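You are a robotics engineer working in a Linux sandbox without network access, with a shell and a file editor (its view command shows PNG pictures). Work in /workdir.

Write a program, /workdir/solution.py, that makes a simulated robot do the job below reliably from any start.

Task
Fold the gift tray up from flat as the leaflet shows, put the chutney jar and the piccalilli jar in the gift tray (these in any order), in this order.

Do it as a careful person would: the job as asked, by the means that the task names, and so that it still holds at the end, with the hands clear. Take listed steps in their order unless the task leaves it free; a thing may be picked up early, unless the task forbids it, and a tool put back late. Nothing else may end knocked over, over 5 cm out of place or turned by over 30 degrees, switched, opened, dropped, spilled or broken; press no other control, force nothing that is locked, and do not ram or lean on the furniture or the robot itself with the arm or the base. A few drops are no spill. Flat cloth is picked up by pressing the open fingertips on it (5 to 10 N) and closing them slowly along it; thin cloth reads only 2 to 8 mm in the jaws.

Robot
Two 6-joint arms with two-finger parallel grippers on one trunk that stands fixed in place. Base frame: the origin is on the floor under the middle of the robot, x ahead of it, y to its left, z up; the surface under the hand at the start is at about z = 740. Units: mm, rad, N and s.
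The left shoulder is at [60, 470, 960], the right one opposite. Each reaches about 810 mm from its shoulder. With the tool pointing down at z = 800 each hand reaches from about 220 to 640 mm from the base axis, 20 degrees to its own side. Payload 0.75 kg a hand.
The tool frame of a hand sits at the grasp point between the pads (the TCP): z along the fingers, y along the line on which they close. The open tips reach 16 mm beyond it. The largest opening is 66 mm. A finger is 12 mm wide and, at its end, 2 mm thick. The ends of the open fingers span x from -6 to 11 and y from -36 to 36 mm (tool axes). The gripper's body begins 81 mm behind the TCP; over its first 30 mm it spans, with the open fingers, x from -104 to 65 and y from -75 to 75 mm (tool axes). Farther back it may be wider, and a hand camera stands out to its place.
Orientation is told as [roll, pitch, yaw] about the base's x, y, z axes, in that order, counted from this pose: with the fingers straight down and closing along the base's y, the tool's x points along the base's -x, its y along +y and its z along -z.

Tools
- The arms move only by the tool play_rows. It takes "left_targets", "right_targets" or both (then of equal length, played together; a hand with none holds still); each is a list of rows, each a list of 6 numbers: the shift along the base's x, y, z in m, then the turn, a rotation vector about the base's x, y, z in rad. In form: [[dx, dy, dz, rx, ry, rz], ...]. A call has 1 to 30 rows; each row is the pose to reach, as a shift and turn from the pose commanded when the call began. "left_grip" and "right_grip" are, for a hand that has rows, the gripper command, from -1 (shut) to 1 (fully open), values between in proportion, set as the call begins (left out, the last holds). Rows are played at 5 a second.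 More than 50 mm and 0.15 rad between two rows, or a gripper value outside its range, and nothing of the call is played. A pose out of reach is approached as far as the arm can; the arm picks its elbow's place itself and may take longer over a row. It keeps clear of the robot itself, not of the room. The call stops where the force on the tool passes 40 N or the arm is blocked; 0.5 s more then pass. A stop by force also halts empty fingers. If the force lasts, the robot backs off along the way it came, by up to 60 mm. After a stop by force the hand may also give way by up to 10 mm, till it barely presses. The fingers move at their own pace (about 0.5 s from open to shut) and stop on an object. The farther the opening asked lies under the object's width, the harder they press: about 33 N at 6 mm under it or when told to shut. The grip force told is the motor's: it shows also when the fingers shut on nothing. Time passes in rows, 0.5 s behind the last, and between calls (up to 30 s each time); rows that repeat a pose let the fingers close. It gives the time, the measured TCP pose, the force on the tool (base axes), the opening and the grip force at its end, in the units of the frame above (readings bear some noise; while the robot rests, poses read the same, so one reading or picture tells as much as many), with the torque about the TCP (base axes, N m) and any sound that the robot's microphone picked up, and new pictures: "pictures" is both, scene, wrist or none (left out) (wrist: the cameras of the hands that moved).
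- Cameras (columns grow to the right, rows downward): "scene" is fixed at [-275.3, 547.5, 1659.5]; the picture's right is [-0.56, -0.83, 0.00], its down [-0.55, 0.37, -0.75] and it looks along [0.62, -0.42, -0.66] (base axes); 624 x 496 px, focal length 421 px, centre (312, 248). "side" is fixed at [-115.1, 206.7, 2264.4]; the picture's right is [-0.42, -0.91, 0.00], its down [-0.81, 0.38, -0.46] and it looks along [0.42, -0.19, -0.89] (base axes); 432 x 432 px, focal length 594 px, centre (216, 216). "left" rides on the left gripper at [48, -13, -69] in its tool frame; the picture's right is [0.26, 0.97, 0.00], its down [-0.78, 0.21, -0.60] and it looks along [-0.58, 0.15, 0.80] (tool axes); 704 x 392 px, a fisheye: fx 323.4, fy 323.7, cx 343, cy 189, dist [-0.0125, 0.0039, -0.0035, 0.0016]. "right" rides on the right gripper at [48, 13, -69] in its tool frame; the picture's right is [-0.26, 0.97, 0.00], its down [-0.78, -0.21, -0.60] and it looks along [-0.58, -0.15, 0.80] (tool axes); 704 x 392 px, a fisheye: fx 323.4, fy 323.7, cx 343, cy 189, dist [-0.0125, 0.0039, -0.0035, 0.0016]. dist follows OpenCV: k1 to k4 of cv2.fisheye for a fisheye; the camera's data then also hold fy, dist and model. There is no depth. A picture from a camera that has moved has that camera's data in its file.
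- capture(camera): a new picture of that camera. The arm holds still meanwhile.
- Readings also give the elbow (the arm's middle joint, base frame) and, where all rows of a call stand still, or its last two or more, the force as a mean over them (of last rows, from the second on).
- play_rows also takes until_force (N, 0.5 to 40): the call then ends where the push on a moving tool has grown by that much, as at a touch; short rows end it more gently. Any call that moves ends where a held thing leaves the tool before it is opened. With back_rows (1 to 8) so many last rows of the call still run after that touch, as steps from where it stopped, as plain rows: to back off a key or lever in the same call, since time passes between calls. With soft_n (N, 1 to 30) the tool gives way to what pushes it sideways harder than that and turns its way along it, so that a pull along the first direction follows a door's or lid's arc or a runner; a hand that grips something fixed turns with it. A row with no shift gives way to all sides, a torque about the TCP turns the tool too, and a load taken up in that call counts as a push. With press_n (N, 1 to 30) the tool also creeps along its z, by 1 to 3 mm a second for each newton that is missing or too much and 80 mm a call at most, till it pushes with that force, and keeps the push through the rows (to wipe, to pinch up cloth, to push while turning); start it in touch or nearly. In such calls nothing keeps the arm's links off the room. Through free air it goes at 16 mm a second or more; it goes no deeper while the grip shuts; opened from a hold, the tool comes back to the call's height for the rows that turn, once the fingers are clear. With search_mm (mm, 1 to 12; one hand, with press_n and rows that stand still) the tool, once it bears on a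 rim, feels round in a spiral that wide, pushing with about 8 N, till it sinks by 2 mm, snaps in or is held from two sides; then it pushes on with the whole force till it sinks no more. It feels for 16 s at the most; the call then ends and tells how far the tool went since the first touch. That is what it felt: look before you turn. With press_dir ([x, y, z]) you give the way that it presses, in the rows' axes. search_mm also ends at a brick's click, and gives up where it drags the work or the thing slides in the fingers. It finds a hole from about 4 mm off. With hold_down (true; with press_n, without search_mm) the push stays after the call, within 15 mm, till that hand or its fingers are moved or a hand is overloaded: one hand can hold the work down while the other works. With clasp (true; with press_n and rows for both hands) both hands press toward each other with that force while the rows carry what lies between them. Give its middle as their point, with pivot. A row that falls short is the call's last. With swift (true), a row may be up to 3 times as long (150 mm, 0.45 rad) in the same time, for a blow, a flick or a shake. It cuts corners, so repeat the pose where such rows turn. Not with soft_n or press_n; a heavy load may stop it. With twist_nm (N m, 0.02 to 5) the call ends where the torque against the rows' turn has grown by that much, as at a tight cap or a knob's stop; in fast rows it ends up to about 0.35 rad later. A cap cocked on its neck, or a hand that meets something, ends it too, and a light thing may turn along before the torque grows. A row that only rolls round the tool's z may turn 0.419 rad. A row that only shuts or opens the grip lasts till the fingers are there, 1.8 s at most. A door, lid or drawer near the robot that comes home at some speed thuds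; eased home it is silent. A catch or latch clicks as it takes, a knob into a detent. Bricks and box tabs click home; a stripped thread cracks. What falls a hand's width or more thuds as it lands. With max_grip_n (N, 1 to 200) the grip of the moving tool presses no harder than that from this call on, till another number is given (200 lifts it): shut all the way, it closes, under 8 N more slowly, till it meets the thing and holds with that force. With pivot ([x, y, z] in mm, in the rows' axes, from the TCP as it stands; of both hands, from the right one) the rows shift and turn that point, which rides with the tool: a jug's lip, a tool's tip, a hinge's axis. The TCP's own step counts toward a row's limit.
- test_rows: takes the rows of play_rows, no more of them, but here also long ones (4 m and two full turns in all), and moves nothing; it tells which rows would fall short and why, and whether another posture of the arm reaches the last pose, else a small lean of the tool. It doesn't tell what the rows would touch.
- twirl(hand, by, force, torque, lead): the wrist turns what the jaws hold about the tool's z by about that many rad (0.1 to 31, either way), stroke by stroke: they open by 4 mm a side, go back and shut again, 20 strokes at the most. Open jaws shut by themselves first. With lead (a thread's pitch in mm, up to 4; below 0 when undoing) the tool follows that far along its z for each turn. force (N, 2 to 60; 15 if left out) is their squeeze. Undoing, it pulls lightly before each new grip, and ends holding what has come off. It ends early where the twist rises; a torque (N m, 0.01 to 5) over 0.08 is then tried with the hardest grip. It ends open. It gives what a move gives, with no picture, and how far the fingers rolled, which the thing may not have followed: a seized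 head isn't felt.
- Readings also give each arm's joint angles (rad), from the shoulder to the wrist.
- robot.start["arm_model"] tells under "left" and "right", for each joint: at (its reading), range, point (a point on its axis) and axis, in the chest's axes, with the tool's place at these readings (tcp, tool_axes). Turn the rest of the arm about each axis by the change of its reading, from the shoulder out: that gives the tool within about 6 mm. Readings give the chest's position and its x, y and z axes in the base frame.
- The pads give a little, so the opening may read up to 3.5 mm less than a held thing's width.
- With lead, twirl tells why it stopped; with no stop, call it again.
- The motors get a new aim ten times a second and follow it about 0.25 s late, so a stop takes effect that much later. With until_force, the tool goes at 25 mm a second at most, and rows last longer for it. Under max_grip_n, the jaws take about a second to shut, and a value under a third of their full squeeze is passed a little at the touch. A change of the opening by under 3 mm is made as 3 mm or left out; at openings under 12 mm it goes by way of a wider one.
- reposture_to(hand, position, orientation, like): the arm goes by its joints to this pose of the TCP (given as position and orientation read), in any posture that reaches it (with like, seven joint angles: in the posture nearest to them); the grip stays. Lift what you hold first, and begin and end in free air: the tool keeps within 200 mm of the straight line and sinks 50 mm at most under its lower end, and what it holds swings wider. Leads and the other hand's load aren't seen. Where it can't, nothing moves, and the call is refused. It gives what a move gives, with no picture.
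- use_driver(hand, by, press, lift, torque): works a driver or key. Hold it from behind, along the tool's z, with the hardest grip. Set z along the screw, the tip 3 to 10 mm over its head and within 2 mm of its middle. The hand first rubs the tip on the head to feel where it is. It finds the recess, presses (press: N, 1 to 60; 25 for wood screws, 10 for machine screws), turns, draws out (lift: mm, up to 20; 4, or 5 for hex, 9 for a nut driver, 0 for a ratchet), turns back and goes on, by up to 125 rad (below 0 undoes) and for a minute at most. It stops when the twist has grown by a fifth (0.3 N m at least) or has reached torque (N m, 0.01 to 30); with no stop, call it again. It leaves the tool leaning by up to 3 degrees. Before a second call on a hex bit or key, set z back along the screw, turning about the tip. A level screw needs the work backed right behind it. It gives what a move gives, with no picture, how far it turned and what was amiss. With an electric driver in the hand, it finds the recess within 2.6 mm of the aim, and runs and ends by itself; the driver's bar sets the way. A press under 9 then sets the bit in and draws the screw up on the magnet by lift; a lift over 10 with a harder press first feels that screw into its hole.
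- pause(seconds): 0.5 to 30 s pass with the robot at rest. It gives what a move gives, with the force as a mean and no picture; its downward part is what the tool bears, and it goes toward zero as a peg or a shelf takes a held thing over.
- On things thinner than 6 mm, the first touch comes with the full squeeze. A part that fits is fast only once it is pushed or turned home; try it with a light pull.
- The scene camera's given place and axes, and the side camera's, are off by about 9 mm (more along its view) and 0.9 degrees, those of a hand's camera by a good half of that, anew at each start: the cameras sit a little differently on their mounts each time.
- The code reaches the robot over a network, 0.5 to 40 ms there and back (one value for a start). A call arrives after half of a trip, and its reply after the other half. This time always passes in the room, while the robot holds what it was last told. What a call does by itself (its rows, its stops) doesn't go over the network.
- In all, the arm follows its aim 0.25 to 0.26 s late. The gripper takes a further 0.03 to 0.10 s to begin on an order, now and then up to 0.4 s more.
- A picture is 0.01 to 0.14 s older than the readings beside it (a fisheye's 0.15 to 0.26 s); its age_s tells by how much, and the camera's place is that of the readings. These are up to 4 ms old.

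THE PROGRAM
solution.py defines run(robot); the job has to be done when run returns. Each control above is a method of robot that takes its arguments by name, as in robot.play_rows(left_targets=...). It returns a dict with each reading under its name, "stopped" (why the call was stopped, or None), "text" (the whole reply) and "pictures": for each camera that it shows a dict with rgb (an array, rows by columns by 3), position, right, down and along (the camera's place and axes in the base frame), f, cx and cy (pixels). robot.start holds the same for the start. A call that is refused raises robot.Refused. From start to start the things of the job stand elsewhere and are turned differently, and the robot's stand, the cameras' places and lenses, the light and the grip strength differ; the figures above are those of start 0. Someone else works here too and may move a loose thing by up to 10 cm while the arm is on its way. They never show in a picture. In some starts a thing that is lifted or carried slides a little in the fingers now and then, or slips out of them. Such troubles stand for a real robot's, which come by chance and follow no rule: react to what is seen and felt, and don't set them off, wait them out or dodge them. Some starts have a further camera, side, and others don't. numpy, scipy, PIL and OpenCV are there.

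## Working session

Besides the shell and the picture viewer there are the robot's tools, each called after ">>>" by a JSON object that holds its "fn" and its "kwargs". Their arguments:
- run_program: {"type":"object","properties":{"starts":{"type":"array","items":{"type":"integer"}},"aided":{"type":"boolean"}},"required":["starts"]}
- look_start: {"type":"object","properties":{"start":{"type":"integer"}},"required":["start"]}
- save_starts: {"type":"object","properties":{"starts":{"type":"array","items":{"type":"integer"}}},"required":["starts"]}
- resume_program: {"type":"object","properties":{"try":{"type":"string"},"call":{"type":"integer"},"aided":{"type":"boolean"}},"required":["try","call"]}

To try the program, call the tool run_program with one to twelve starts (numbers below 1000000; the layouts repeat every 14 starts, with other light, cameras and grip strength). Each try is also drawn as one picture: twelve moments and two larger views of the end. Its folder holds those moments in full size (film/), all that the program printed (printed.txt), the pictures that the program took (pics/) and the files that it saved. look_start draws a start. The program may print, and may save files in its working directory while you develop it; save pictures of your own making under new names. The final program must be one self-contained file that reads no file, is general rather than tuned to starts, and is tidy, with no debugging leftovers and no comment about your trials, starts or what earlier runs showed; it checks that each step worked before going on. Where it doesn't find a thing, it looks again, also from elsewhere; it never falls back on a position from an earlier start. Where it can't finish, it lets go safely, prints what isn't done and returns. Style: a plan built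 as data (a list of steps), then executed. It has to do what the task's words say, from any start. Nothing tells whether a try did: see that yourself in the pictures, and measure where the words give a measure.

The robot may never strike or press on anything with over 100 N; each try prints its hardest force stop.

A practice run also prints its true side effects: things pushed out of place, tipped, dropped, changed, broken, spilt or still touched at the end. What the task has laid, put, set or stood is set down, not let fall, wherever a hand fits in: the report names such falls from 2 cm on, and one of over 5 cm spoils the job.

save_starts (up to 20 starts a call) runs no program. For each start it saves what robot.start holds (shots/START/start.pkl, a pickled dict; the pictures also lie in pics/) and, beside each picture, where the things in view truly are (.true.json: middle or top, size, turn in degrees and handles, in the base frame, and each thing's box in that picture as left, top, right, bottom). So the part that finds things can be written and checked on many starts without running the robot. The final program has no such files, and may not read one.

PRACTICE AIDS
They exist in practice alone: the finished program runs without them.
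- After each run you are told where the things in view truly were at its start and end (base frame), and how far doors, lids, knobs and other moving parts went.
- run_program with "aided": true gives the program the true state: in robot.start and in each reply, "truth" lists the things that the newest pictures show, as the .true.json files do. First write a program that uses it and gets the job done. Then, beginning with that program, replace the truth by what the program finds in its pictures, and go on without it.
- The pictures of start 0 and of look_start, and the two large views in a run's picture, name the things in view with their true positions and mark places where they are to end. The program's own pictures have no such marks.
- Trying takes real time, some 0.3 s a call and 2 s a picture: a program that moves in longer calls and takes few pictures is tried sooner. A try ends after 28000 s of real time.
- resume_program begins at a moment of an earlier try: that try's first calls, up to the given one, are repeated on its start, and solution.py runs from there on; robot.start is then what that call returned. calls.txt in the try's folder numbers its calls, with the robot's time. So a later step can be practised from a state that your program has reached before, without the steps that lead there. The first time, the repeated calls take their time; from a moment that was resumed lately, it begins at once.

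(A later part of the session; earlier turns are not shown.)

View /workdir/view/scenes0.png

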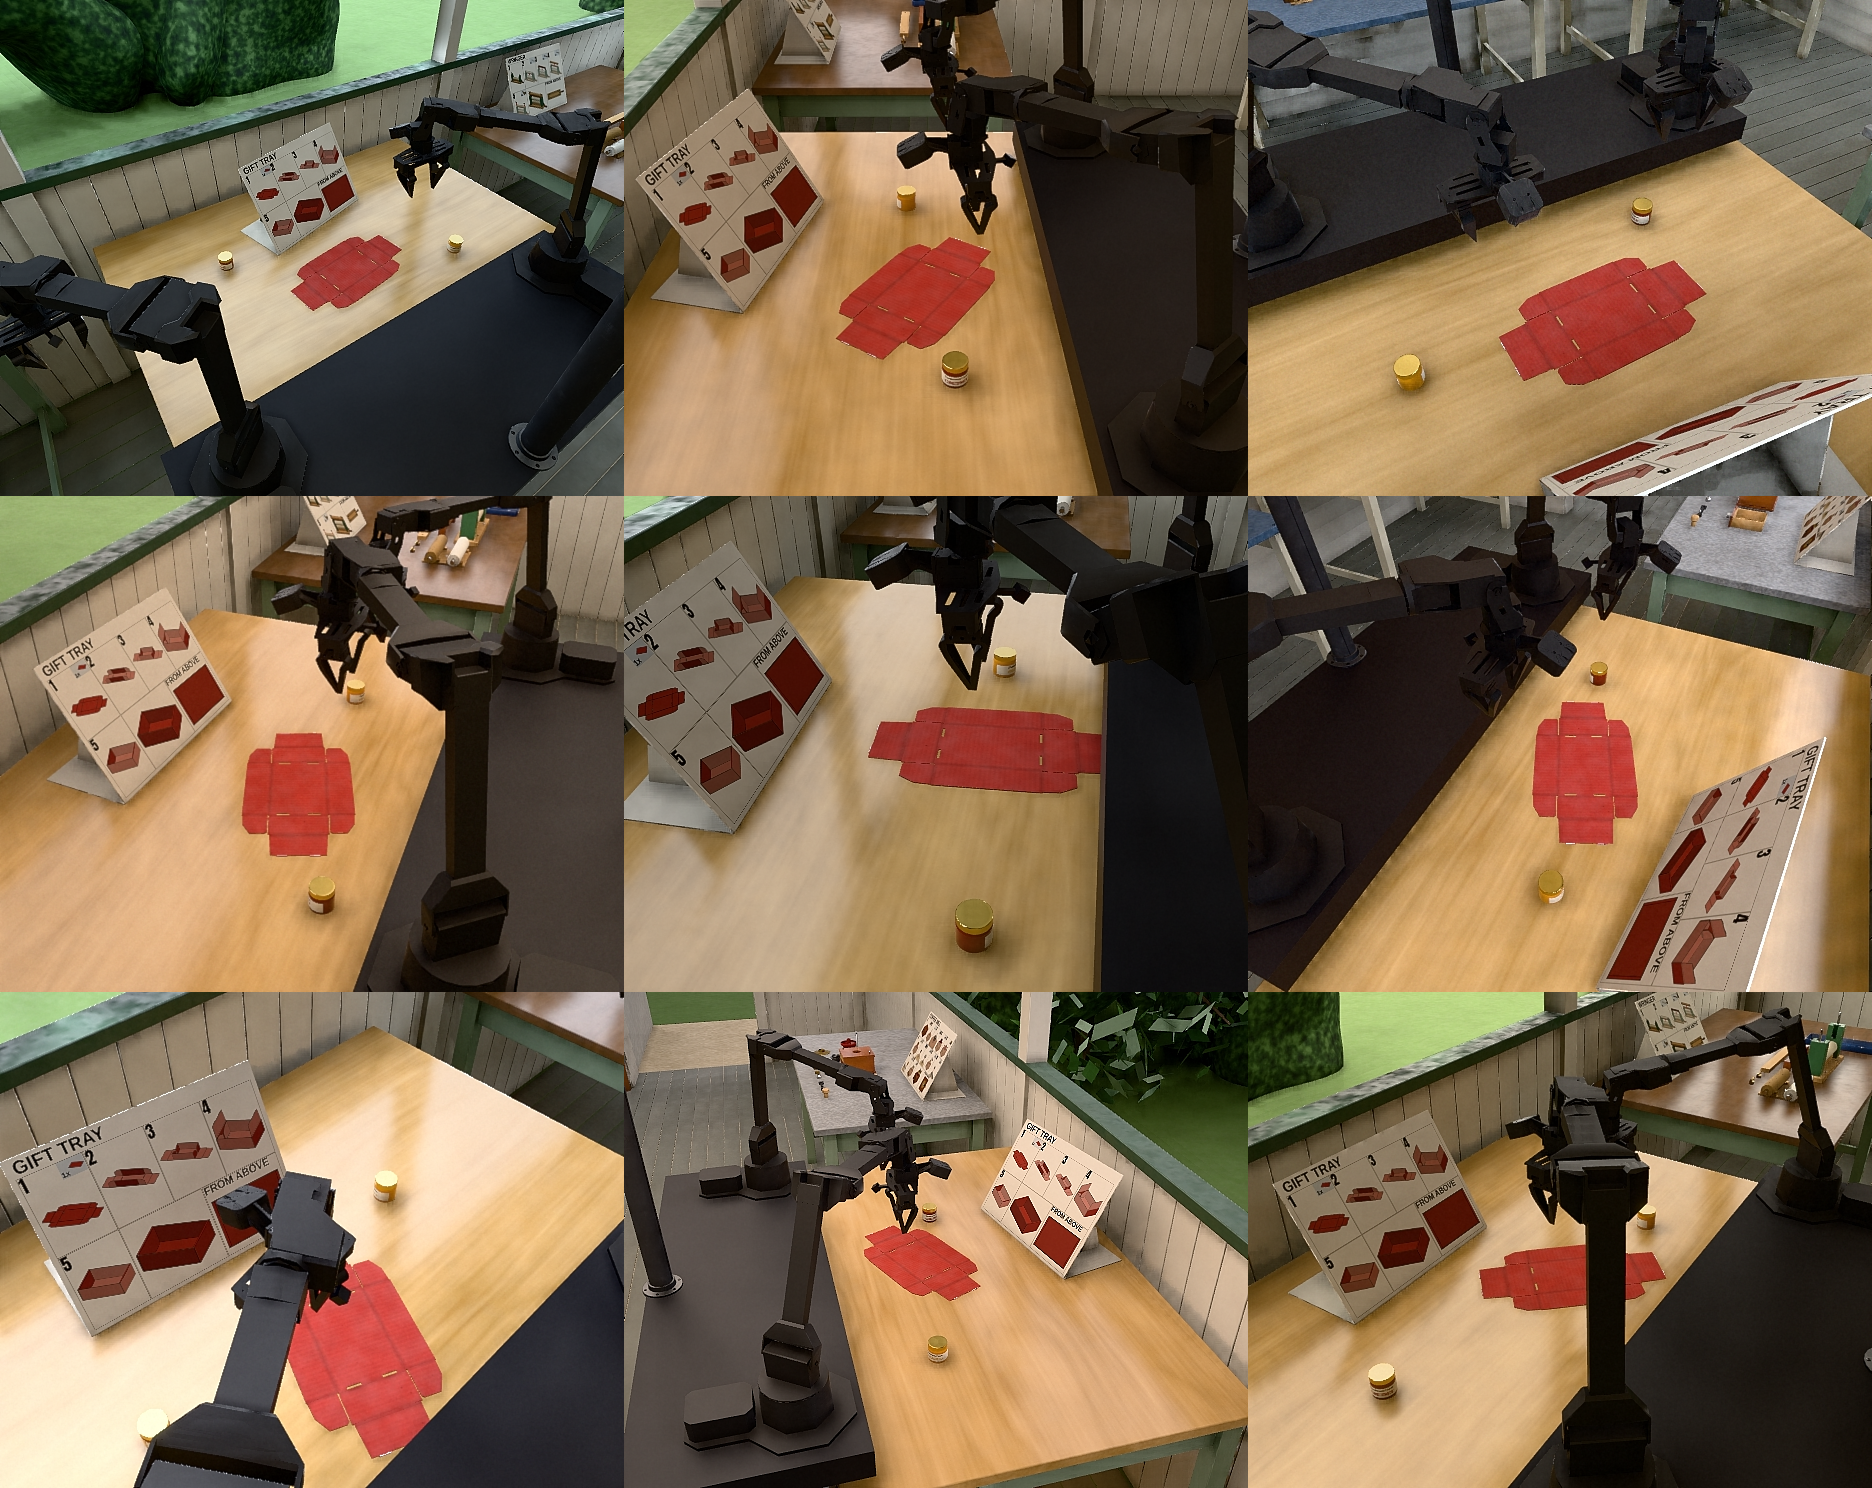

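View /workdir/view/scenes1.png

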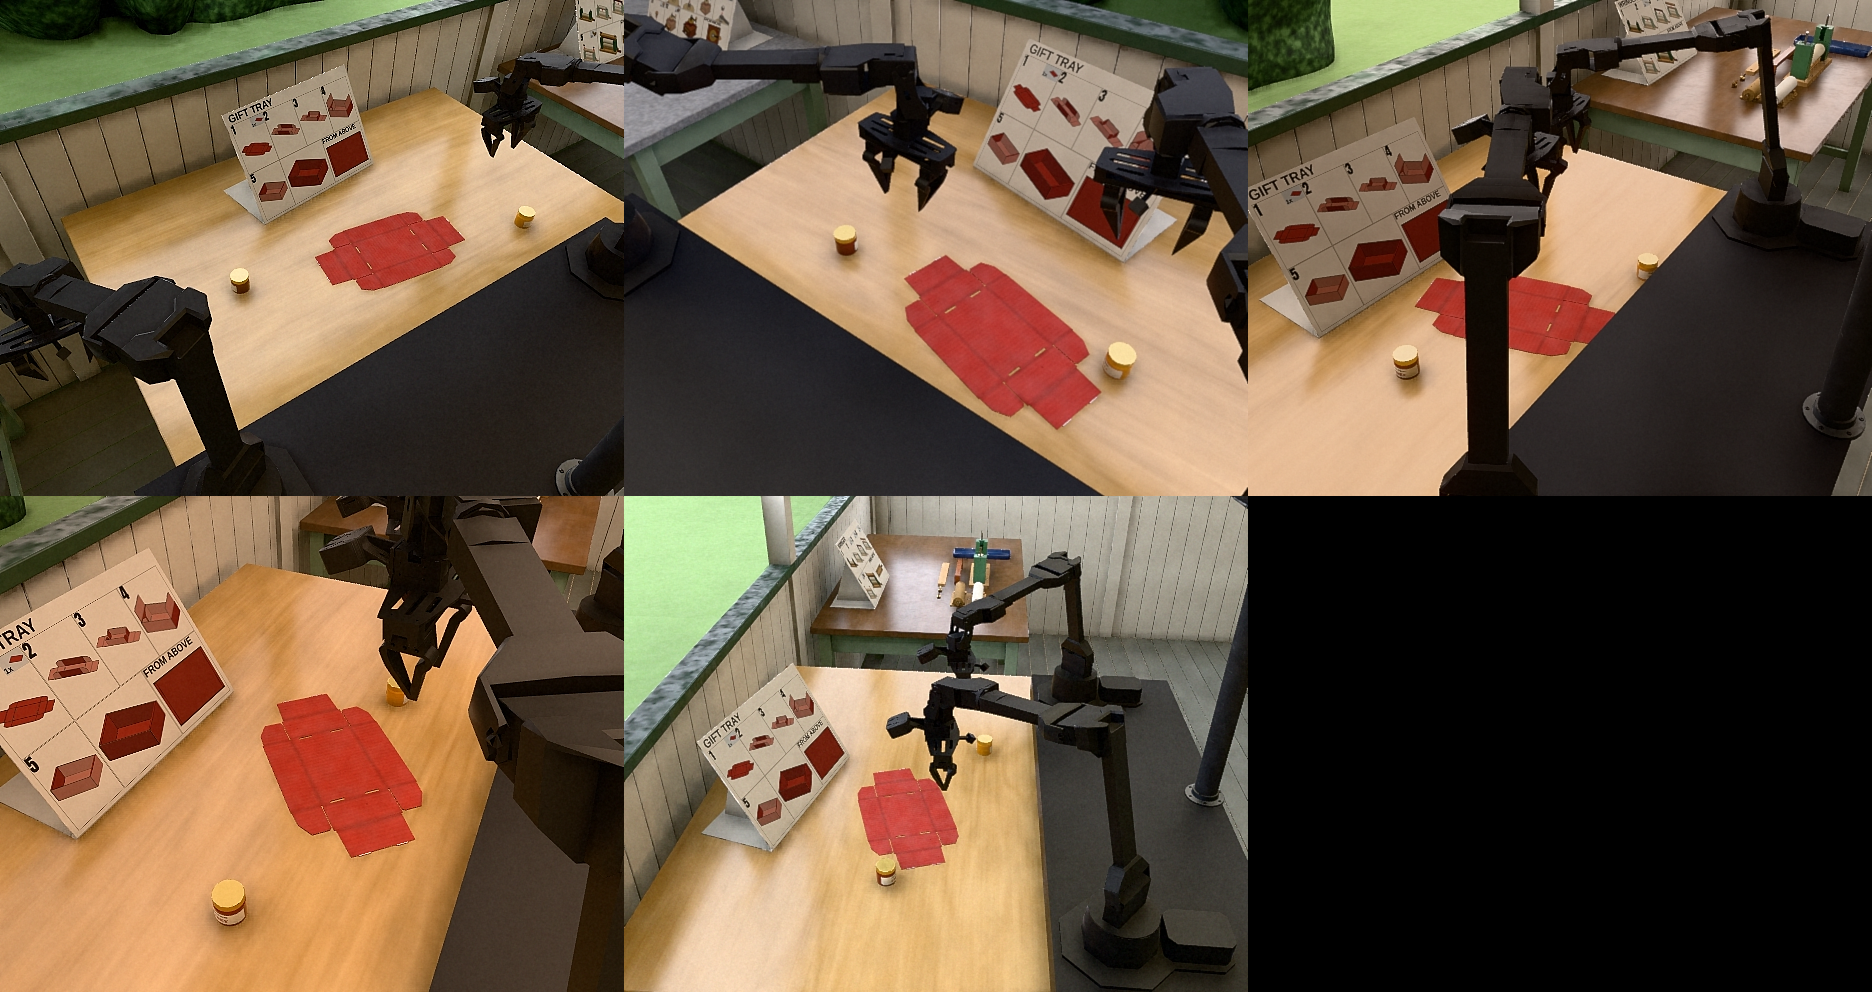

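View /workdir/view/a.png

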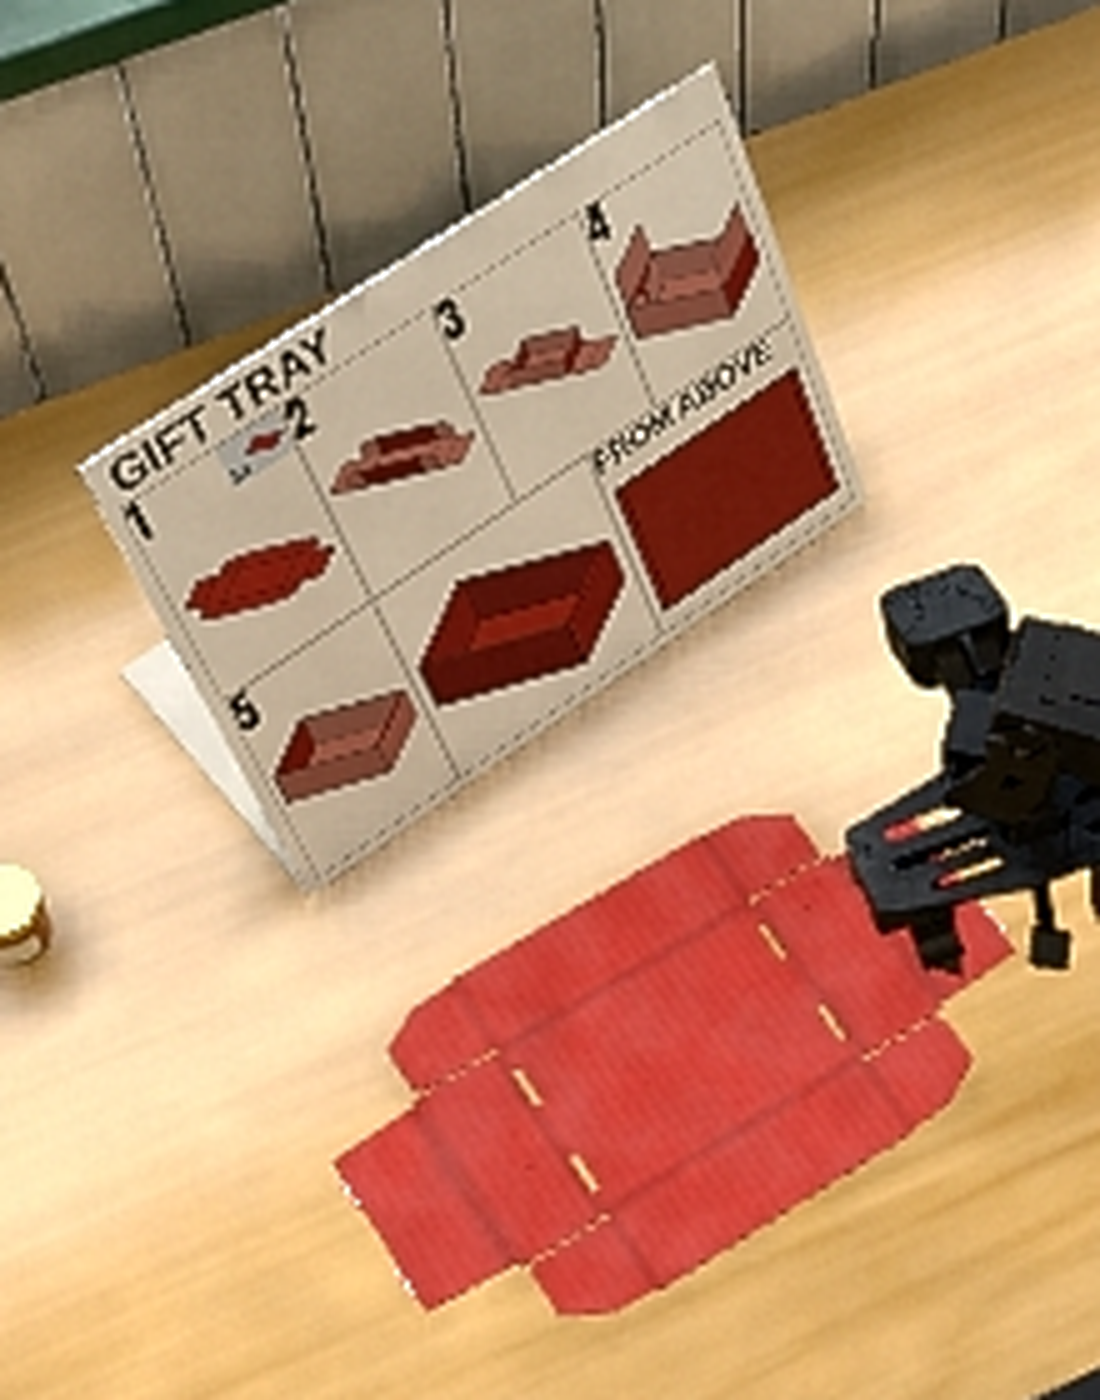

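View /workdir/view/b.png

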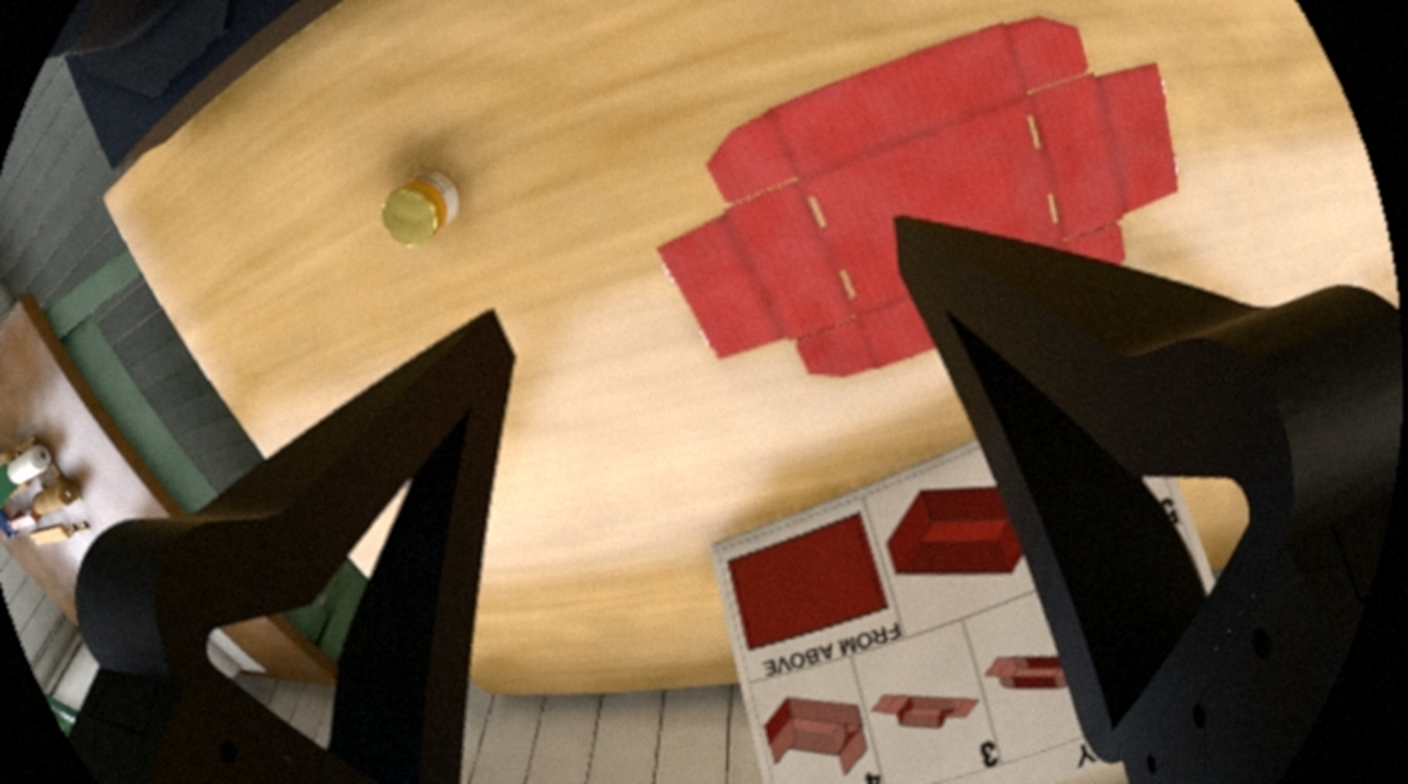

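```bash
cd /workdir; mkdir -p src exp; cat > src/xlib.py <<'E'
import numpy as np, pickle, time, cv2
from scipy.spatial.transform import Rotation as Rot
np.set_printoptions(precision=1, suppress=True, linewidth=200)
R0 = np.diag([-1.0, 1.0, -1.0])
def rv(v): return Rot.from_rotvec(np.asarray(v, float)).as_matrix()
def lg(R): return Rot.from_matrix(R).as_rotvec()
def Rx(d): return rv([np.radians(d), 0, 0])
def Ry(d): return rv([0, np.radians(d), 0])
def Rz(d): return rv([0, 0, np.radians(d)])
def A(*a): return np.array(a, float)
def pose(r, h):
    return np.array(r[h + '_position'], float), Rot.from_euler('xyz', r[h + '_orientation']).as_matrix() @ R0
LOG = []
class X:
    def __init__(s, robot, cmd=None):
        s.rb = robot; s.r = robot.start
        s.cmd = cmd or {h: pose(s.r, h) for h in ('left', 'right')}
        s.n = 0
        s.keep('start', s.r)
    def keep(s, tag, r, kw=None):
        d = {k: v for k, v in r.items()}
        LOG.append(dict(tag=tag, r=d, kw=kw, cmd={h: (c[0].copy(), c[1].copy()) for h, c in s.cmd.items()}))
    def save(s):
        pickle.dump(LOG, open('log.pkl', 'wb'))
    def p(s, h): return pose(s.r, h)[0]
    def R(s, h): return pose(s.r, h)[1]
    def path(s, tag='', step=25.0, astep=0.1, hold=0, grip=None, quiet=False, **kw):
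        """kw: left=[(p,R),...] right=[...] waypoints (commanded), played together."""
        hands = [h for h in ('left', 'right') if h in kw]
        way = {h: kw.pop(h) for h in hands}
        for h in hands:
            if isinstance(way[h], tuple): way[h] = [way[h]]
        rows = {h: [] for h in hands}
        cur = {h: s.cmd[h] for h in hands}
        for i in range(max(len(w) for w in way.values())):
            nx = {}
            for h in hands:
                w = way[h][min(i, len(way[h]) - 1)]
                nx[h] = (cur[h][0] if w[0] is None else np.array(w[0], float), cur[h][1] if w[1] is None else w[1])
            n = max(1, *[int(np.ceil(max(np.linalg.norm(nx[h][0] - cur[h][0]) / step, np.linalg.norm(lg(nx[h][1] @ cur[h][1].T)) / astep) - 1e-6)) for h in hands])
            for h in hands:
                dr = lg(nx[h][1] @ cur[h][1].T)
                rows[h] += [(cur[h][0] + (nx[h][0] - cur[h][0]) * k / n, rv(dr * k / n) @ cur[h][1]) for k in range(1, n + 1)]
            cur = nx
        for h in hands: rows[h] += [rows[h][-1]] * hold
        N = len(rows[hands[0]])
        pics = kw.pop('pictures', None)
        for a in range(0, N, 30):
            args = dict(kw)
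            for h in hands:
                p0, Rc = s.cmd[h]
                args[h + '_targets'] = [[*map(float, (p - p0) / 1000), *map(float, lg(R @ Rc.T))] for p, R in rows[h][a:a + 30]]
                if grip and h in grip: args[h + '_grip'] = float(grip[h])
            if pics and a + 30 >= N: args['pictures'] = pics
            s.r = s.rb.play_rows(**args)
            for h in hands: s.cmd[h] = rows[h][a:a + 30][-1]
            if s.r['stopped'] or 'press_n' in kw:
                for h in hands: s.cmd[h] = (s.p(h), s.cmd[h][1])
            s.keep(tag, s.r, args)
            if s.r['stopped']: break
        if not quiet: s.tell(tag, hands)
        return s.r
    def tell(s, tag, hands=('left', 'right')):
        t = '%-14s t=%.1f' % (tag, s.r['time'])
        for h in hands:
            t += ' | %s p%s e%s a%s F%s w%.1f' % (h[0], s.p(h), s.p(h) - s.cmd[h][0], np.degrees(lg(s.R(h) @ s.cmd[h][1].T)), np.array(s.r[h + '_contact_force']), s.r[h + '_gripper_width'])
        if s.r['stopped']: t += ' STOP ' + str(s.r['stopped'])
        for k in s.r:
            if 'sound' in k or 'heard' in k: t += ' ' + str(s.r[k])
        print(t)
    def cap(s, cam, tag=''):
        r = s.rb.capture(camera=cam)
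        s.keep('cap ' + cam + ' ' + tag, r)
        s.last = r
        return r
    def truth(s, r=None):
        r = r or s.r
        return {t['name'].replace('gift tray ', ''): t for t in r.get('truth', [])}
    def angles(s, tag='', cam='side'):
        T = s.truth(s.cap(cam, tag))
        ab = lambda n: ''.join(w[0] for w in n.split())
        g = T.get('gift tray', {})
        print('   ', tag, g.get('centre'), g.get('yaw'), g.get('tilt'), ' '.join('%s=%.0f' % (ab(n), t['now']) for n, t in sorted(T.items()) if 'now' in t))
        return T
E
cat > tools/mk.sh <<'E'
#!/bin/bash
cd /workdir; cat "$@" > solution.py; python3 -m py_compile solution.py && echo built
E
chmod +x tools/mk.sh
cat > exp/e1.py <<'E'
def run(robot):
    x = X(robot)
    print(robot.start.get('truth'))
    try:
        r = x.path('up', left=(A(380, 200, 960), R0), right=(A(380, -200, 960), R0), hold=2, pictures='both')
        print(r['text']); print([k for k in r])
        r = x.cap('scene'); print(r['text']); print([k for k in r])
        # close looks at the blank
        x.path('lookb', left=(A(330, 330, 960), R0), right=(A(480, 30, 900), Ry(30)), hold=2, pictures='wrist')
        x.path('lookb', right=(A(480, -100, 820), Ry(30)), hold=2, pictures='wrist')
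        x.path('lookb', right=(A(470, -150, 775), Ry(10)), hold=2, pictures='wrist')
        x.path('leaf', right=(A(540, 0, 930), Ry(-10)), hold=2, pictures='wrist')
        # left hand looks at the right one
        x.path('see', right=(A(380, -60, 900), R0), hold=2)
        x.path('see', left=(A(380, 120, 900), Rz(-90) @ Ry(-45)), hold=2, pictures='both')
        x.path('see', right=(A(380, -60, 900), Rz(90)), hold=2); x.cap('left')
        x.path('see', right=(A(380, -60, 900), Rz(90)), grip={'right': -1}, hold=4); x.cap('left'); x.cap('right')
        x.path('see', right=(A(380, -60, 900), Rz(45)), hold=2); x.cap('left')
        x.path('see', right=(A(380, -60, 900), Rz(0)), hold=2); x.cap('left')
        x.path('see', right=(A(380, -60, 900), Rz(-90)), hold=2); x.cap('left')
        x.path('see', right=(A(380, -60, 900), Rz(-90)), grip={'right': 1}, hold=4); x.cap('left')
    finally:
        x.save()
E
tools/mk.sh src/xlib.py exp/e1.py
```

```text
built
```

>>> {"fn": "run_program", "kwargs": {"starts": [2], "aided": true}}

```text
start 2: the program ran to its end; ended at 28 s after 23 calls; force stops 0; side effects: none; picture: runs/002_start2/film.png
truly, at the start (base frame, mm): gift tray middle [474.0, 33.0, 741.0], turned 91.0 degrees; chutney jar middle [283.0, 237.0, 762.0], turned -19.0 degrees; gift tray inside top [470.0, 33.0, 742.0], turned 91.0 degrees; piccalilli jar middle [439.0, -322.0, 762.0], turned -104.0 degrees; gift tray left back ear middle [395.0, -76.0, 741.0], turned to 0.0 degrees (shut 90.0, open 0.0); gift tray left inner wall middle [477.0, -135.0, 741.0], turned to -0.0 degrees (shut 90.0, open 0.0); gift tray left wall top middle [477.0, -107.0, 741.0], turned to -0.0 degrees (shut 90.0, open 0.0); gift tray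 left outer wall middle [476.0, -79.0, 741.0], turned to 0.0 degrees (shut 90.0, open 0.0); gift tray back wall middle [392.0, 32.0, 741.0], turned to -0.0 degrees (shut 90.0, open 0.0); gift tray left front ear middle [556.0, -73.0, 741.0], turned to -0.0 degrees (shut 90.0, open 0.0); gift tray right back ear middle [391.0, 139.0, 741.0], turned to -0.0 degrees (shut 90.0, open 0.0); gift tray right inner wall middle [470.0, 201.0, 741.0], turned to -0.0 degrees (shut 90.0, open 0.0); gift tray right wall top middle [471.0, 174.0, 741.0], turned to -0.0 degrees (shut 90.0, open 0.0); gift tray right outer wall middle [471.0, 145.0, 741.0], turned to 0.0 degrees (shut 90.0, open 0.0); gift tray front wall middle [556.0, 35.0, 741.0], turned to -0.0 degrees (shut 90.0, open 0.0); gift tray right front ear middle [552.0, 143.0, 741.0], turned to -0.0 degrees (shut 90.0, open 0.0)
truly, at the end (base frame, mm): gift tray middle [474.0, 33.0, 741.0], turned 91.0 degrees; chutney jar middle [283.0, 237.0, 762.0], turned -19.0 degrees; gift tray inside top [470.0, 33.0, 742.0], turned 91.0 degrees; piccalilli jar middle [439.0, -322.0, 762.0], turned -104.0 degrees; gift tray left outer wall middle [476.0, -79.0, 741.0], turned to 0.0 degrees (shut 90.0, open 0.0); gift tray left wall top middle [477.0, -107.0, 741.0], turned to -0.0 degrees (shut 90.0, open 0.0); gift tray left inner wall middle [477.0, -135.0, 741.0], turned to -0.0 degrees (shut 90.0, open 0.0); gift tray left back ear middle [395.0, -76.0, 741.0], turned to 0.0 degrees (shut 90.0, open 0.0); gift tray left front ear middle [556.0, -73.0, 741.0], turned to -0.0 degrees (shut 90.0, open 0.0); gift tray back wall middle [392.0, 32.0, 741.0], turned to -0.0 degrees (shut 90.0, open 0.0); gift tray front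 wall middle [556.0, 35.0, 741.0], turned to -0.0 degrees (shut 90.0, open 0.0); gift tray right back ear middle [391.0, 139.0, 741.0], turned to -0.0 degrees (shut 90.0, open 0.0); gift tray right inner wall middle [470.0, 201.0, 741.0], turned to -0.0 degrees (shut 90.0, open 0.0); gift tray right wall top middle [471.0, 174.0, 741.0], turned to -0.0 degrees (shut 90.0, open 0.0); gift tray right outer wall middle [471.0, 145.0, 741.0], turned to 0.0 degrees (shut 90.0, open 0.0); gift tray right front ear middle [552.0, 143.0, 741.0], turned to -0.0 degrees (shut 90.0, open 0.0)
truly, parts that move: gift tray left back ear turns from 90 (shut) to 0 (open) degrees: 0 at the start, 0 to 0 on the way, 0 at the end; gift tray left inner wall turns from 90 (shut) to 0 (open) degrees: -0 at the start, -0 to -0 on the way, -0 at the end; gift tray left wall top turns from 90 (shut) to 0 (open) degrees: -0 at the start, -0 to -0 on the way, -0 at the end; gift tray left outer wall turns from 90 (shut) to 0 (open) degrees: 0 at the start, 0 to 0 on the way, 0 at the end; gift tray back wall turns from 90 (shut) to 0 (open) degrees: -0 at the start, -0 to -0 on the way, -0 at the end; gift tray left front ear turns from 90 (shut) to 0 (open) degrees: -0 at the start, -0 to -0 on the way, -0 at the end; gift tray right back ear turns from 90 (shut) to 0 (open) degrees: -0 at the start, -0 to -0 on the way, -0 at the end; gift tray right inner wall turns from 90 (shut) to 0 (open) degrees: -0 at the start, -0 to -0 on the way, -0 at the end
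: [161.1, -384.0, 1236.1]
left joints allow a turn about the tool's z of: [3.665, -2.269]
right joints allow a turn about the tool's z of: [2.269, -3.665]
chest position: [0.0, 0.1, 959.9]
chest axes: [[1.0, 0.0, 0.0], [0.0, 1.0, 0.0], [0.0, 0.0, 1.0]]
['stopped', 'text', 'time', 'left_position', 'left_orientation', 'left_contact_force', 'left_mean force', 'left_ft_torque', 'left_gripper_width', 'left_grasp_force', 'left_joint angles', 'left_elbow', 'right_position', 'right_orientation', 'right_contact_force', 'right_mean force', 'right_ft_torque', 'right_gripper_width', 'right_grasp_force', 'right_joint angles', 'right_elbow', "left joints allow a turn about the tool's z of", "right joints allow a turn about the tool's z of", 'chest position', 'chest axes', 'truth', 'pictures']
taken
['stopped', 'text', 'taken', 'truth', 'pictures']
lookb          t=6.9 | l p[336.9 309.6 959.6] e[  6.9 -20.4  -0.4] a[ 0.2  0.2 -0.2] F[ 4.2 -3.   1.2] w66.0 | r p[465.1  -8.4 909.5] e[-14.9 -38.4   9.5] a[-1.6 25.1  0.4] F[-3.2 -5.8  4.7] w66.0
lookb          t=8.8 | r p[453.4 -76.2 886.1] e[0. 0. 0.] a[ 1.6 22.4  3.4] F[-1.5 -4.6  2.1] w66.0 STOP stopped in row 7 (right hand): the arm was blocked (forearm on something outside); the commanded pose is now the measured one
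lookb          t=9.7 | r p[451.1 -74.7 891.9] e[0. 0. 0.] a[ 1.6 40.3  4.7] F[ 1.6  2.2 -1.2] w66.0 STOP stopped in row 2 (right hand): the arm was blocked (forearm on something outside); the commanded pose is now the measured one
leaf           t=10.7 | r p[468.1 -62.1 903.6] e[-71.9 -62.1 -26.4] a[ 0.7 56.8  4.9] F[-4.2 -5.5  4.7] w66.0
see            t=12.4 | r p[467.2 -61.9 903.7] e[87.2 -1.9  3.7] a[   6.3 -133.4   -1.3] F[-1.4  0.7  1.9] w66.0
see            t=14.9 | l p[354.4 232.6 936.3] e[-25.6 112.6  36.3] a[-63.9 -63.3  26.4] F[-5.3  5.  -1. ] w66.0
see            t=21.6 | r p[463.2 -63.9 885.6] e[ 83.2  -3.9 -14.4] a[154.1 -18.7  28.8] F[ 4.5  7.8 -2.4] w66.0
see            t=23.5 | r p[463.  -63.4 894.9] e[83.  -3.4 -5.1] a[154.7 -19.2  29.2] F[-1.  -2.5 -1.7] w0.0
see            t=24.3 | r p[463.  -62.9 900. ] e[83.  -2.9  0. ] a[141.8 -82.   40.4] F[-2.2 -3.7  1.4] w0.0
see            t=25.1 | r p[462.9 -63.1 901.7] e[82.9 -3.1  1.7] a[-105.3  138.3  -46.4] F[-2.3 -4.1  1.9] w0.0
see            t=25.8 | r p[462.  -64.  902.2] e[82.  -4.   2.2] a[ 21.6 154.8 -29.6] F[-2.7 -2.3  0.4] w0.0
see            t=27.7 | r p[461.8 -64.4 901.1] e[81.8 -4.4  1.1] a[ 21.8 154.7 -30. ] F[0.7 0.5 0.2] w66.0
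```

```bash
cd /workdir/runs/002_start2; ls . film pics; cat calls.txt | cut -c1-200; python3 -c "
import pickle
L=pickle.load(open('log.pkl','rb'))
for l in L[1:5]: print('-----',l['tag']); print(l['r']['text'])
"
```

```text
.:
calls.txt
film
film.png
log.pkl
pics
printed.txt
solution.py

film:
00_0s.png
01_2s.png
02_2s.png
03_2s.png
04_7s.png
05_12s.png
06_12s.png
07_15s.png
08_21s.png
09_28s.png
10_28s.png
11_28s.png

pics:
000_left.json
000_left.png
000_right.json
000_right.png
000_scene.json
000_scene.png
000_side.json
000_side.png
001_left.json
001_left.png
001_right.json
001_right.png
001_scene.json
001_scene.png
002_scene.json
002_scene.png
003_left.json
003_left.png
003_right.json
003_right.png
005_right.json
005_right.png
006_right.json
006_right.png
007_right.json
007_right.png
011_left.json
011_left.png
011_scene.json
011_scene.png
015_left.json
015_left.png
017_left.json
017_left.png
018_right.json
018_right.png
020_left.json
020_left.png
022_left.json
022_left.png
024_left.json
024_left.png
027_left.json
027_left.png
1 1.7 s play_rows
2 1.8 s capture
3 6.9 s play_rows
4 8.8 s play_rows
5 9.7 s play_rows
6 10.7 s play_rows
7 11.5 s play_rows
8 12.4 s play_rows
9 14.9 s play_rows
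10 20.9 s play_rows
11 21.6 s play_rows
12 21.6 s capture
13 23.5 s play_rows
14 23.6 s capture
15 23.6 s capture
16 24.3 s play_rows
17 24.3 s capture
18 25.1 s play_rows
19 25.1 s capture
20 25.8 s play_rows
21 25.8 s capture
22 27.7 s play_rows
23 27.8 s capture
----- up
time: 1.7
left_position: [380.6, 199.9, 965.3]
left_orientation: [-0.007, -0.01, -0.005]
left_contact_force: [1.0, 0.7, 0.9]
left_mean force: [0.21, -0.01, 1.8]
left_ft_torque: [0.04, 0.14, 0.0]
left_gripper_width: 66.0
left_grasp_force: 0.0
left_joint angles: [0.702, 0.229, 0.0, 1.592, -0.002, 1.311, 0.696]
left_elbow: [156.0, 389.2, 1239.0]
right_position: [380.0, -199.3, 957.4]
right_orientation: [-0.009, 0.012, -0.002]
right_contact_force: [5.9, 5.4, 0.4]
right_mean force: [5.3, 4.64, 0.0]
right_ft_torque: [-0.15, 0.06, 0.0]
right_gripper_width: 66.0
right_grasp_force: 0.0
right_joint angles: [0.702, 0.253, 0.0, 1.583, 0.003, 1.321, 0.702]
right_elbow: [161.1, -384.0, 1236.1]
left joints allow a turn about the tool's z of: [3.665, -2.269]
right joints allow a turn about the tool's z of: [2.269, -3.665]
chest position: [0.0, 0.1, 959.9]
chest axes: [[1.0, 0.0, 0.0], [0.0, 1.0, 0.0], [0.0, 0.0, 1.0]]
----- cap scene 
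taken
----- lookb
time: 6.9
left_position: [336.9, 309.6, 959.6]
left_orientation: [0.003, 0.004, -0.004]
left_contact_force: [4.2, -3.0, 1.2]
left_ft_torque: [0.07, 0.1, 0.05]
left_gripper_width: 66.0
left_grasp_force: 0.1
left_joint angles: [0.525, -0.066, 0.0, 1.991, -0.002, 1.222, 0.522]
left_elbow: [94.0, 450.1, 1263.0]
right_position: [465.1, -8.4, 909.5]
right_orientation: [-3.096, -0.961, 3.117]
right_contact_force: [-3.2, -5.8, 4.7]
right_ft_torque: [-0.07, 0.14, 0.03]
right_gripper_width: 66.0
right_grasp_force: 0.0
right_joint angles: [1.086, 1.225, 0.0, 1.122, -2.34, 1.682, 2.435]
right_elbow: [200.9, -203.0, 1006.0]
right hand out of reach, approached as far as the arm can: row 23 (row 23: joint 2 at its end (1 is at the shoulder); short by 5.0 mm and 0.052 rad)
left joints allow a turn about the tool's z of: [3.491, -2.443]
right joints allow a turn about the tool's z of: [0.524, -5.411]
chest position: [0.0, 0.1, 959.9]
chest axes: [[1.0, 0.0, 0.0], [0.0, 1.0, 0.0], [0.0, 0.0, 1.0]]
----- lookb
time: 8.8
left_position: [336.8, 309.7, 959.5]
left_orientation: [0.003, 0.004, -0.004]
left_contact_force: [1.0, -0.6, 0.5]
left_ft_torque: [0.05, 0.07, 0.02]
left_gripper_width: 66.0
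left_grasp_force: 0.0
left_joint angles: [0.525, -0.066, 0.0, 1.991, -0.002, 1.222, 0.522]
left_elbow: [94.0, 450.1, 1263.0]
right_position: [453.4, -76.2, 886.1]
right_orientation: [3.079, -0.912, -3.039]
right_contact_force: [-1.5, -4.6, 2.1]
right_ft_torque: [0.03, -0.11, -0.03]
right_gripper_width: 66.0
right_grasp_force: 0.1
right_joint angles: [1.028, 1.175, 0.0, 1.422, -2.365, 1.876, 2.712]
right_elbow: [215.0, -213.0, 1021.1]
right hand out of reach, approached as far as the arm can: row 7 (row 7: joint 2 at its end (1 is at the shoulder); short by 19.0 mm and 0.0 rad)
right joints allow a turn about the tool's z of: [0.349, -5.76]
the right forearm leant on something, up to 30 N
chest position: [0.0, 0.1, 959.9]
chest axes: [[1.0, 0.0, 0.0], [0.0, 1.0, 0.0], [0.0, 0.0, 1.0]]
stops so far: 1
stopped in row 7 (right hand): the arm was blocked (forearm on something outside); the commanded pose is now the measured one
```

View /workdir/runs/002_start2/film.png

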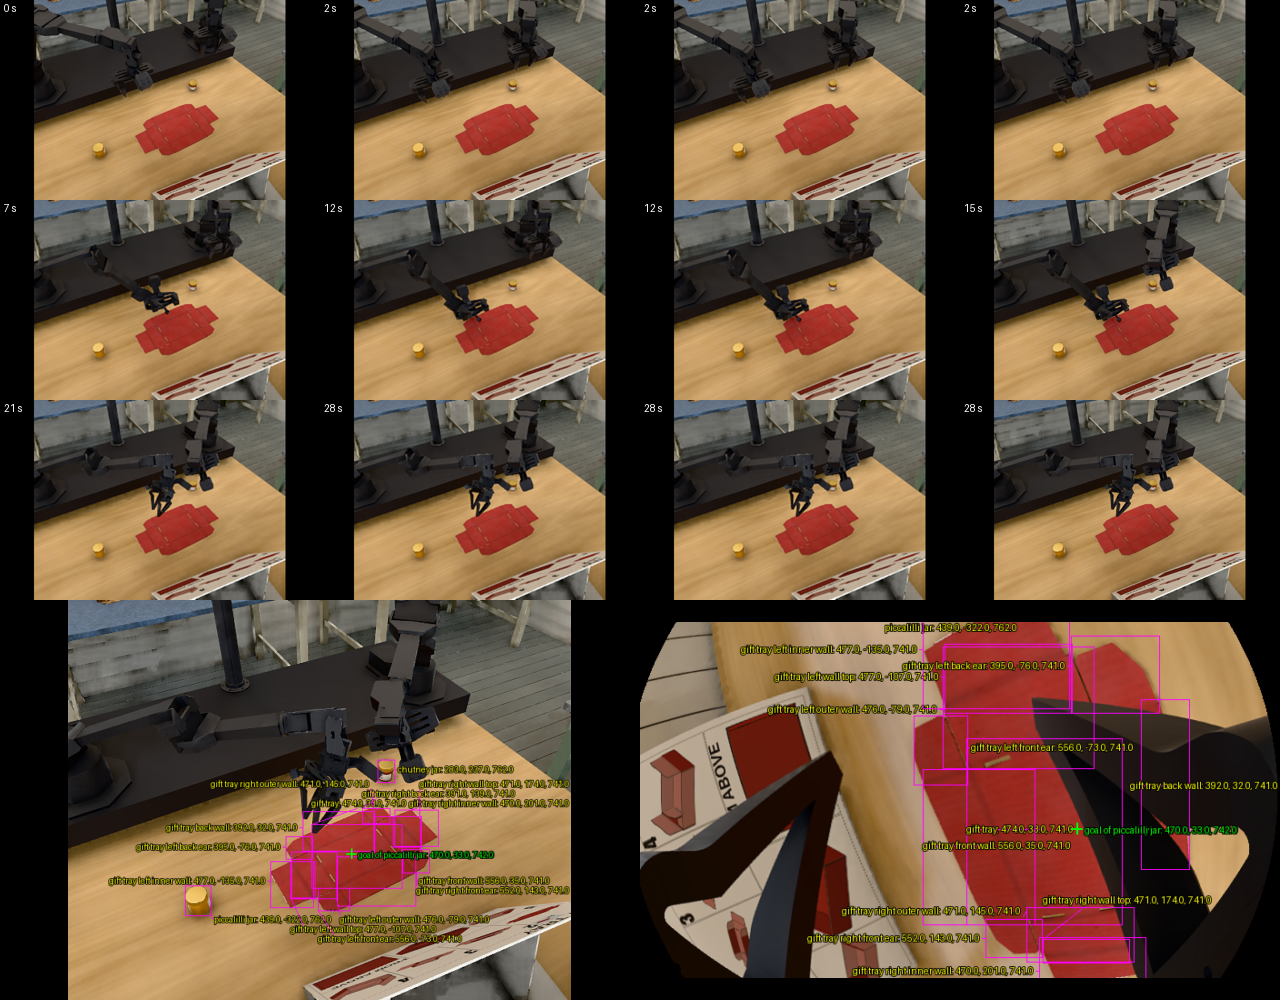

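```bash
cd /workdir; python3 - <<'E'
import re
s=open('src/xlib.py').read()
s=s.replace("R0 = np.diag([-1.0, 1.0, -1.0])","R0 = np.eye(3)   # hand frame: x ahead, y closing line, z back along the fingers")
s=s.replace("for h in hands: s.cmd[h] = (s.p(h), s.cmd[h][1])","for h in hands: s.cmd[h] = (s.p(h), s.R(h) if s.r['stopped'] and 'measured one' in s.r['stopped'] else s.cmd[h][1])")
s=s.replace("        for k in s.r:\n            if 'sound' in k or 'heard' in k: t += ' ' + str(s.r[k])\n","        for ln in s.r['text'].split('\\n'):\n            if not ln.startswith(('time', 'left_', 'right_', 'chest', 'left joints', 'right joints', 'stops so', 'stopped')): t += ' // ' + ln[:200]\n")
open('src/xlib.py','w').write(s)
E
cat > tools/kin.py <<'E'
import pickle,numpy as np
d=pickle.load(open('/workdir/shots/0/start.pkl','rb'))
from scipy.spatial.transform import Rotation as Rot
np.set_printoptions(precision=2,suppress=True)
for h in ('left','right'):
    m=d['arm_model'][h]
    P=np.array(m['point']);Ax=np.array(m['axis']);q=np.array(m['at'])
    # undo to zero
    pts=list(P)+[np.array(m['tcp'])]; ax=list(Ax); T=np.array(m['tool_axes']).T
    for i in range(7):
        if not Ax[i].any(): continue
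        R=Rot.from_rotvec(-q[i]*ax[i]/np.linalg.norm(ax[i])).as_matrix()
        for j in range(i+1,8): pts[j]=pts[i]+R@(pts[j]-pts[i])
        for j in range(i+1,7): ax[j]=R@ax[j]
        T=R@T
    print(h);print(np.array(pts));print(np.array(ax));print(T)
E
python3 tools/kin.py; tools/mk.sh src/xlib.py exp/e1.py
```

```text
left
[[ 60.   470.   -48.  ]
 [ 60.   470.     0.  ]
 [ 60.   470.     0.  ]
 [119.55 470.03 299.95]
 [119.55 470.02 499.98]
 [119.55 470.04 599.95]
 [119.56 470.02 704.69]
 [119.48 470.04 799.63]]
[[ 0.  0. -1.]
 [-0.  1.  0.]
 [ 0.  0.  0.]
 [-0.  1. -0.]
 [-0. -0. -1.]
 [-0.  1. -0.]
 [-0. -0. -1.]]
[[ 1.  0. -0.]
 [-0.  1.  0.]
 [ 0.  0.  1.]]
right
[[  60.   -470.    -48.1 ]
 [  60.   -470.     -0.  ]
 [  60.   -470.     -0.  ]
 [ 119.61 -470.02  300.02]
 [ 119.68 -469.99  499.98]
 [ 119.66 -470.01  599.93]
 [ 119.66 -470.03  704.64]
 [ 119.55 -470.04  799.65]]
[[ 0.  0.  1.]
 [-0.  1.  0.]
 [ 0.  0.  0.]
 [-0.  1.  0.]
 [ 0. -0.  1.]
 [-0.  1.  0.]
 [ 0. -0.  1.]]
[[ 1. -0. -0.]
 [ 0.  1. -0.]
 [ 0.  0.  1.]]
built
```

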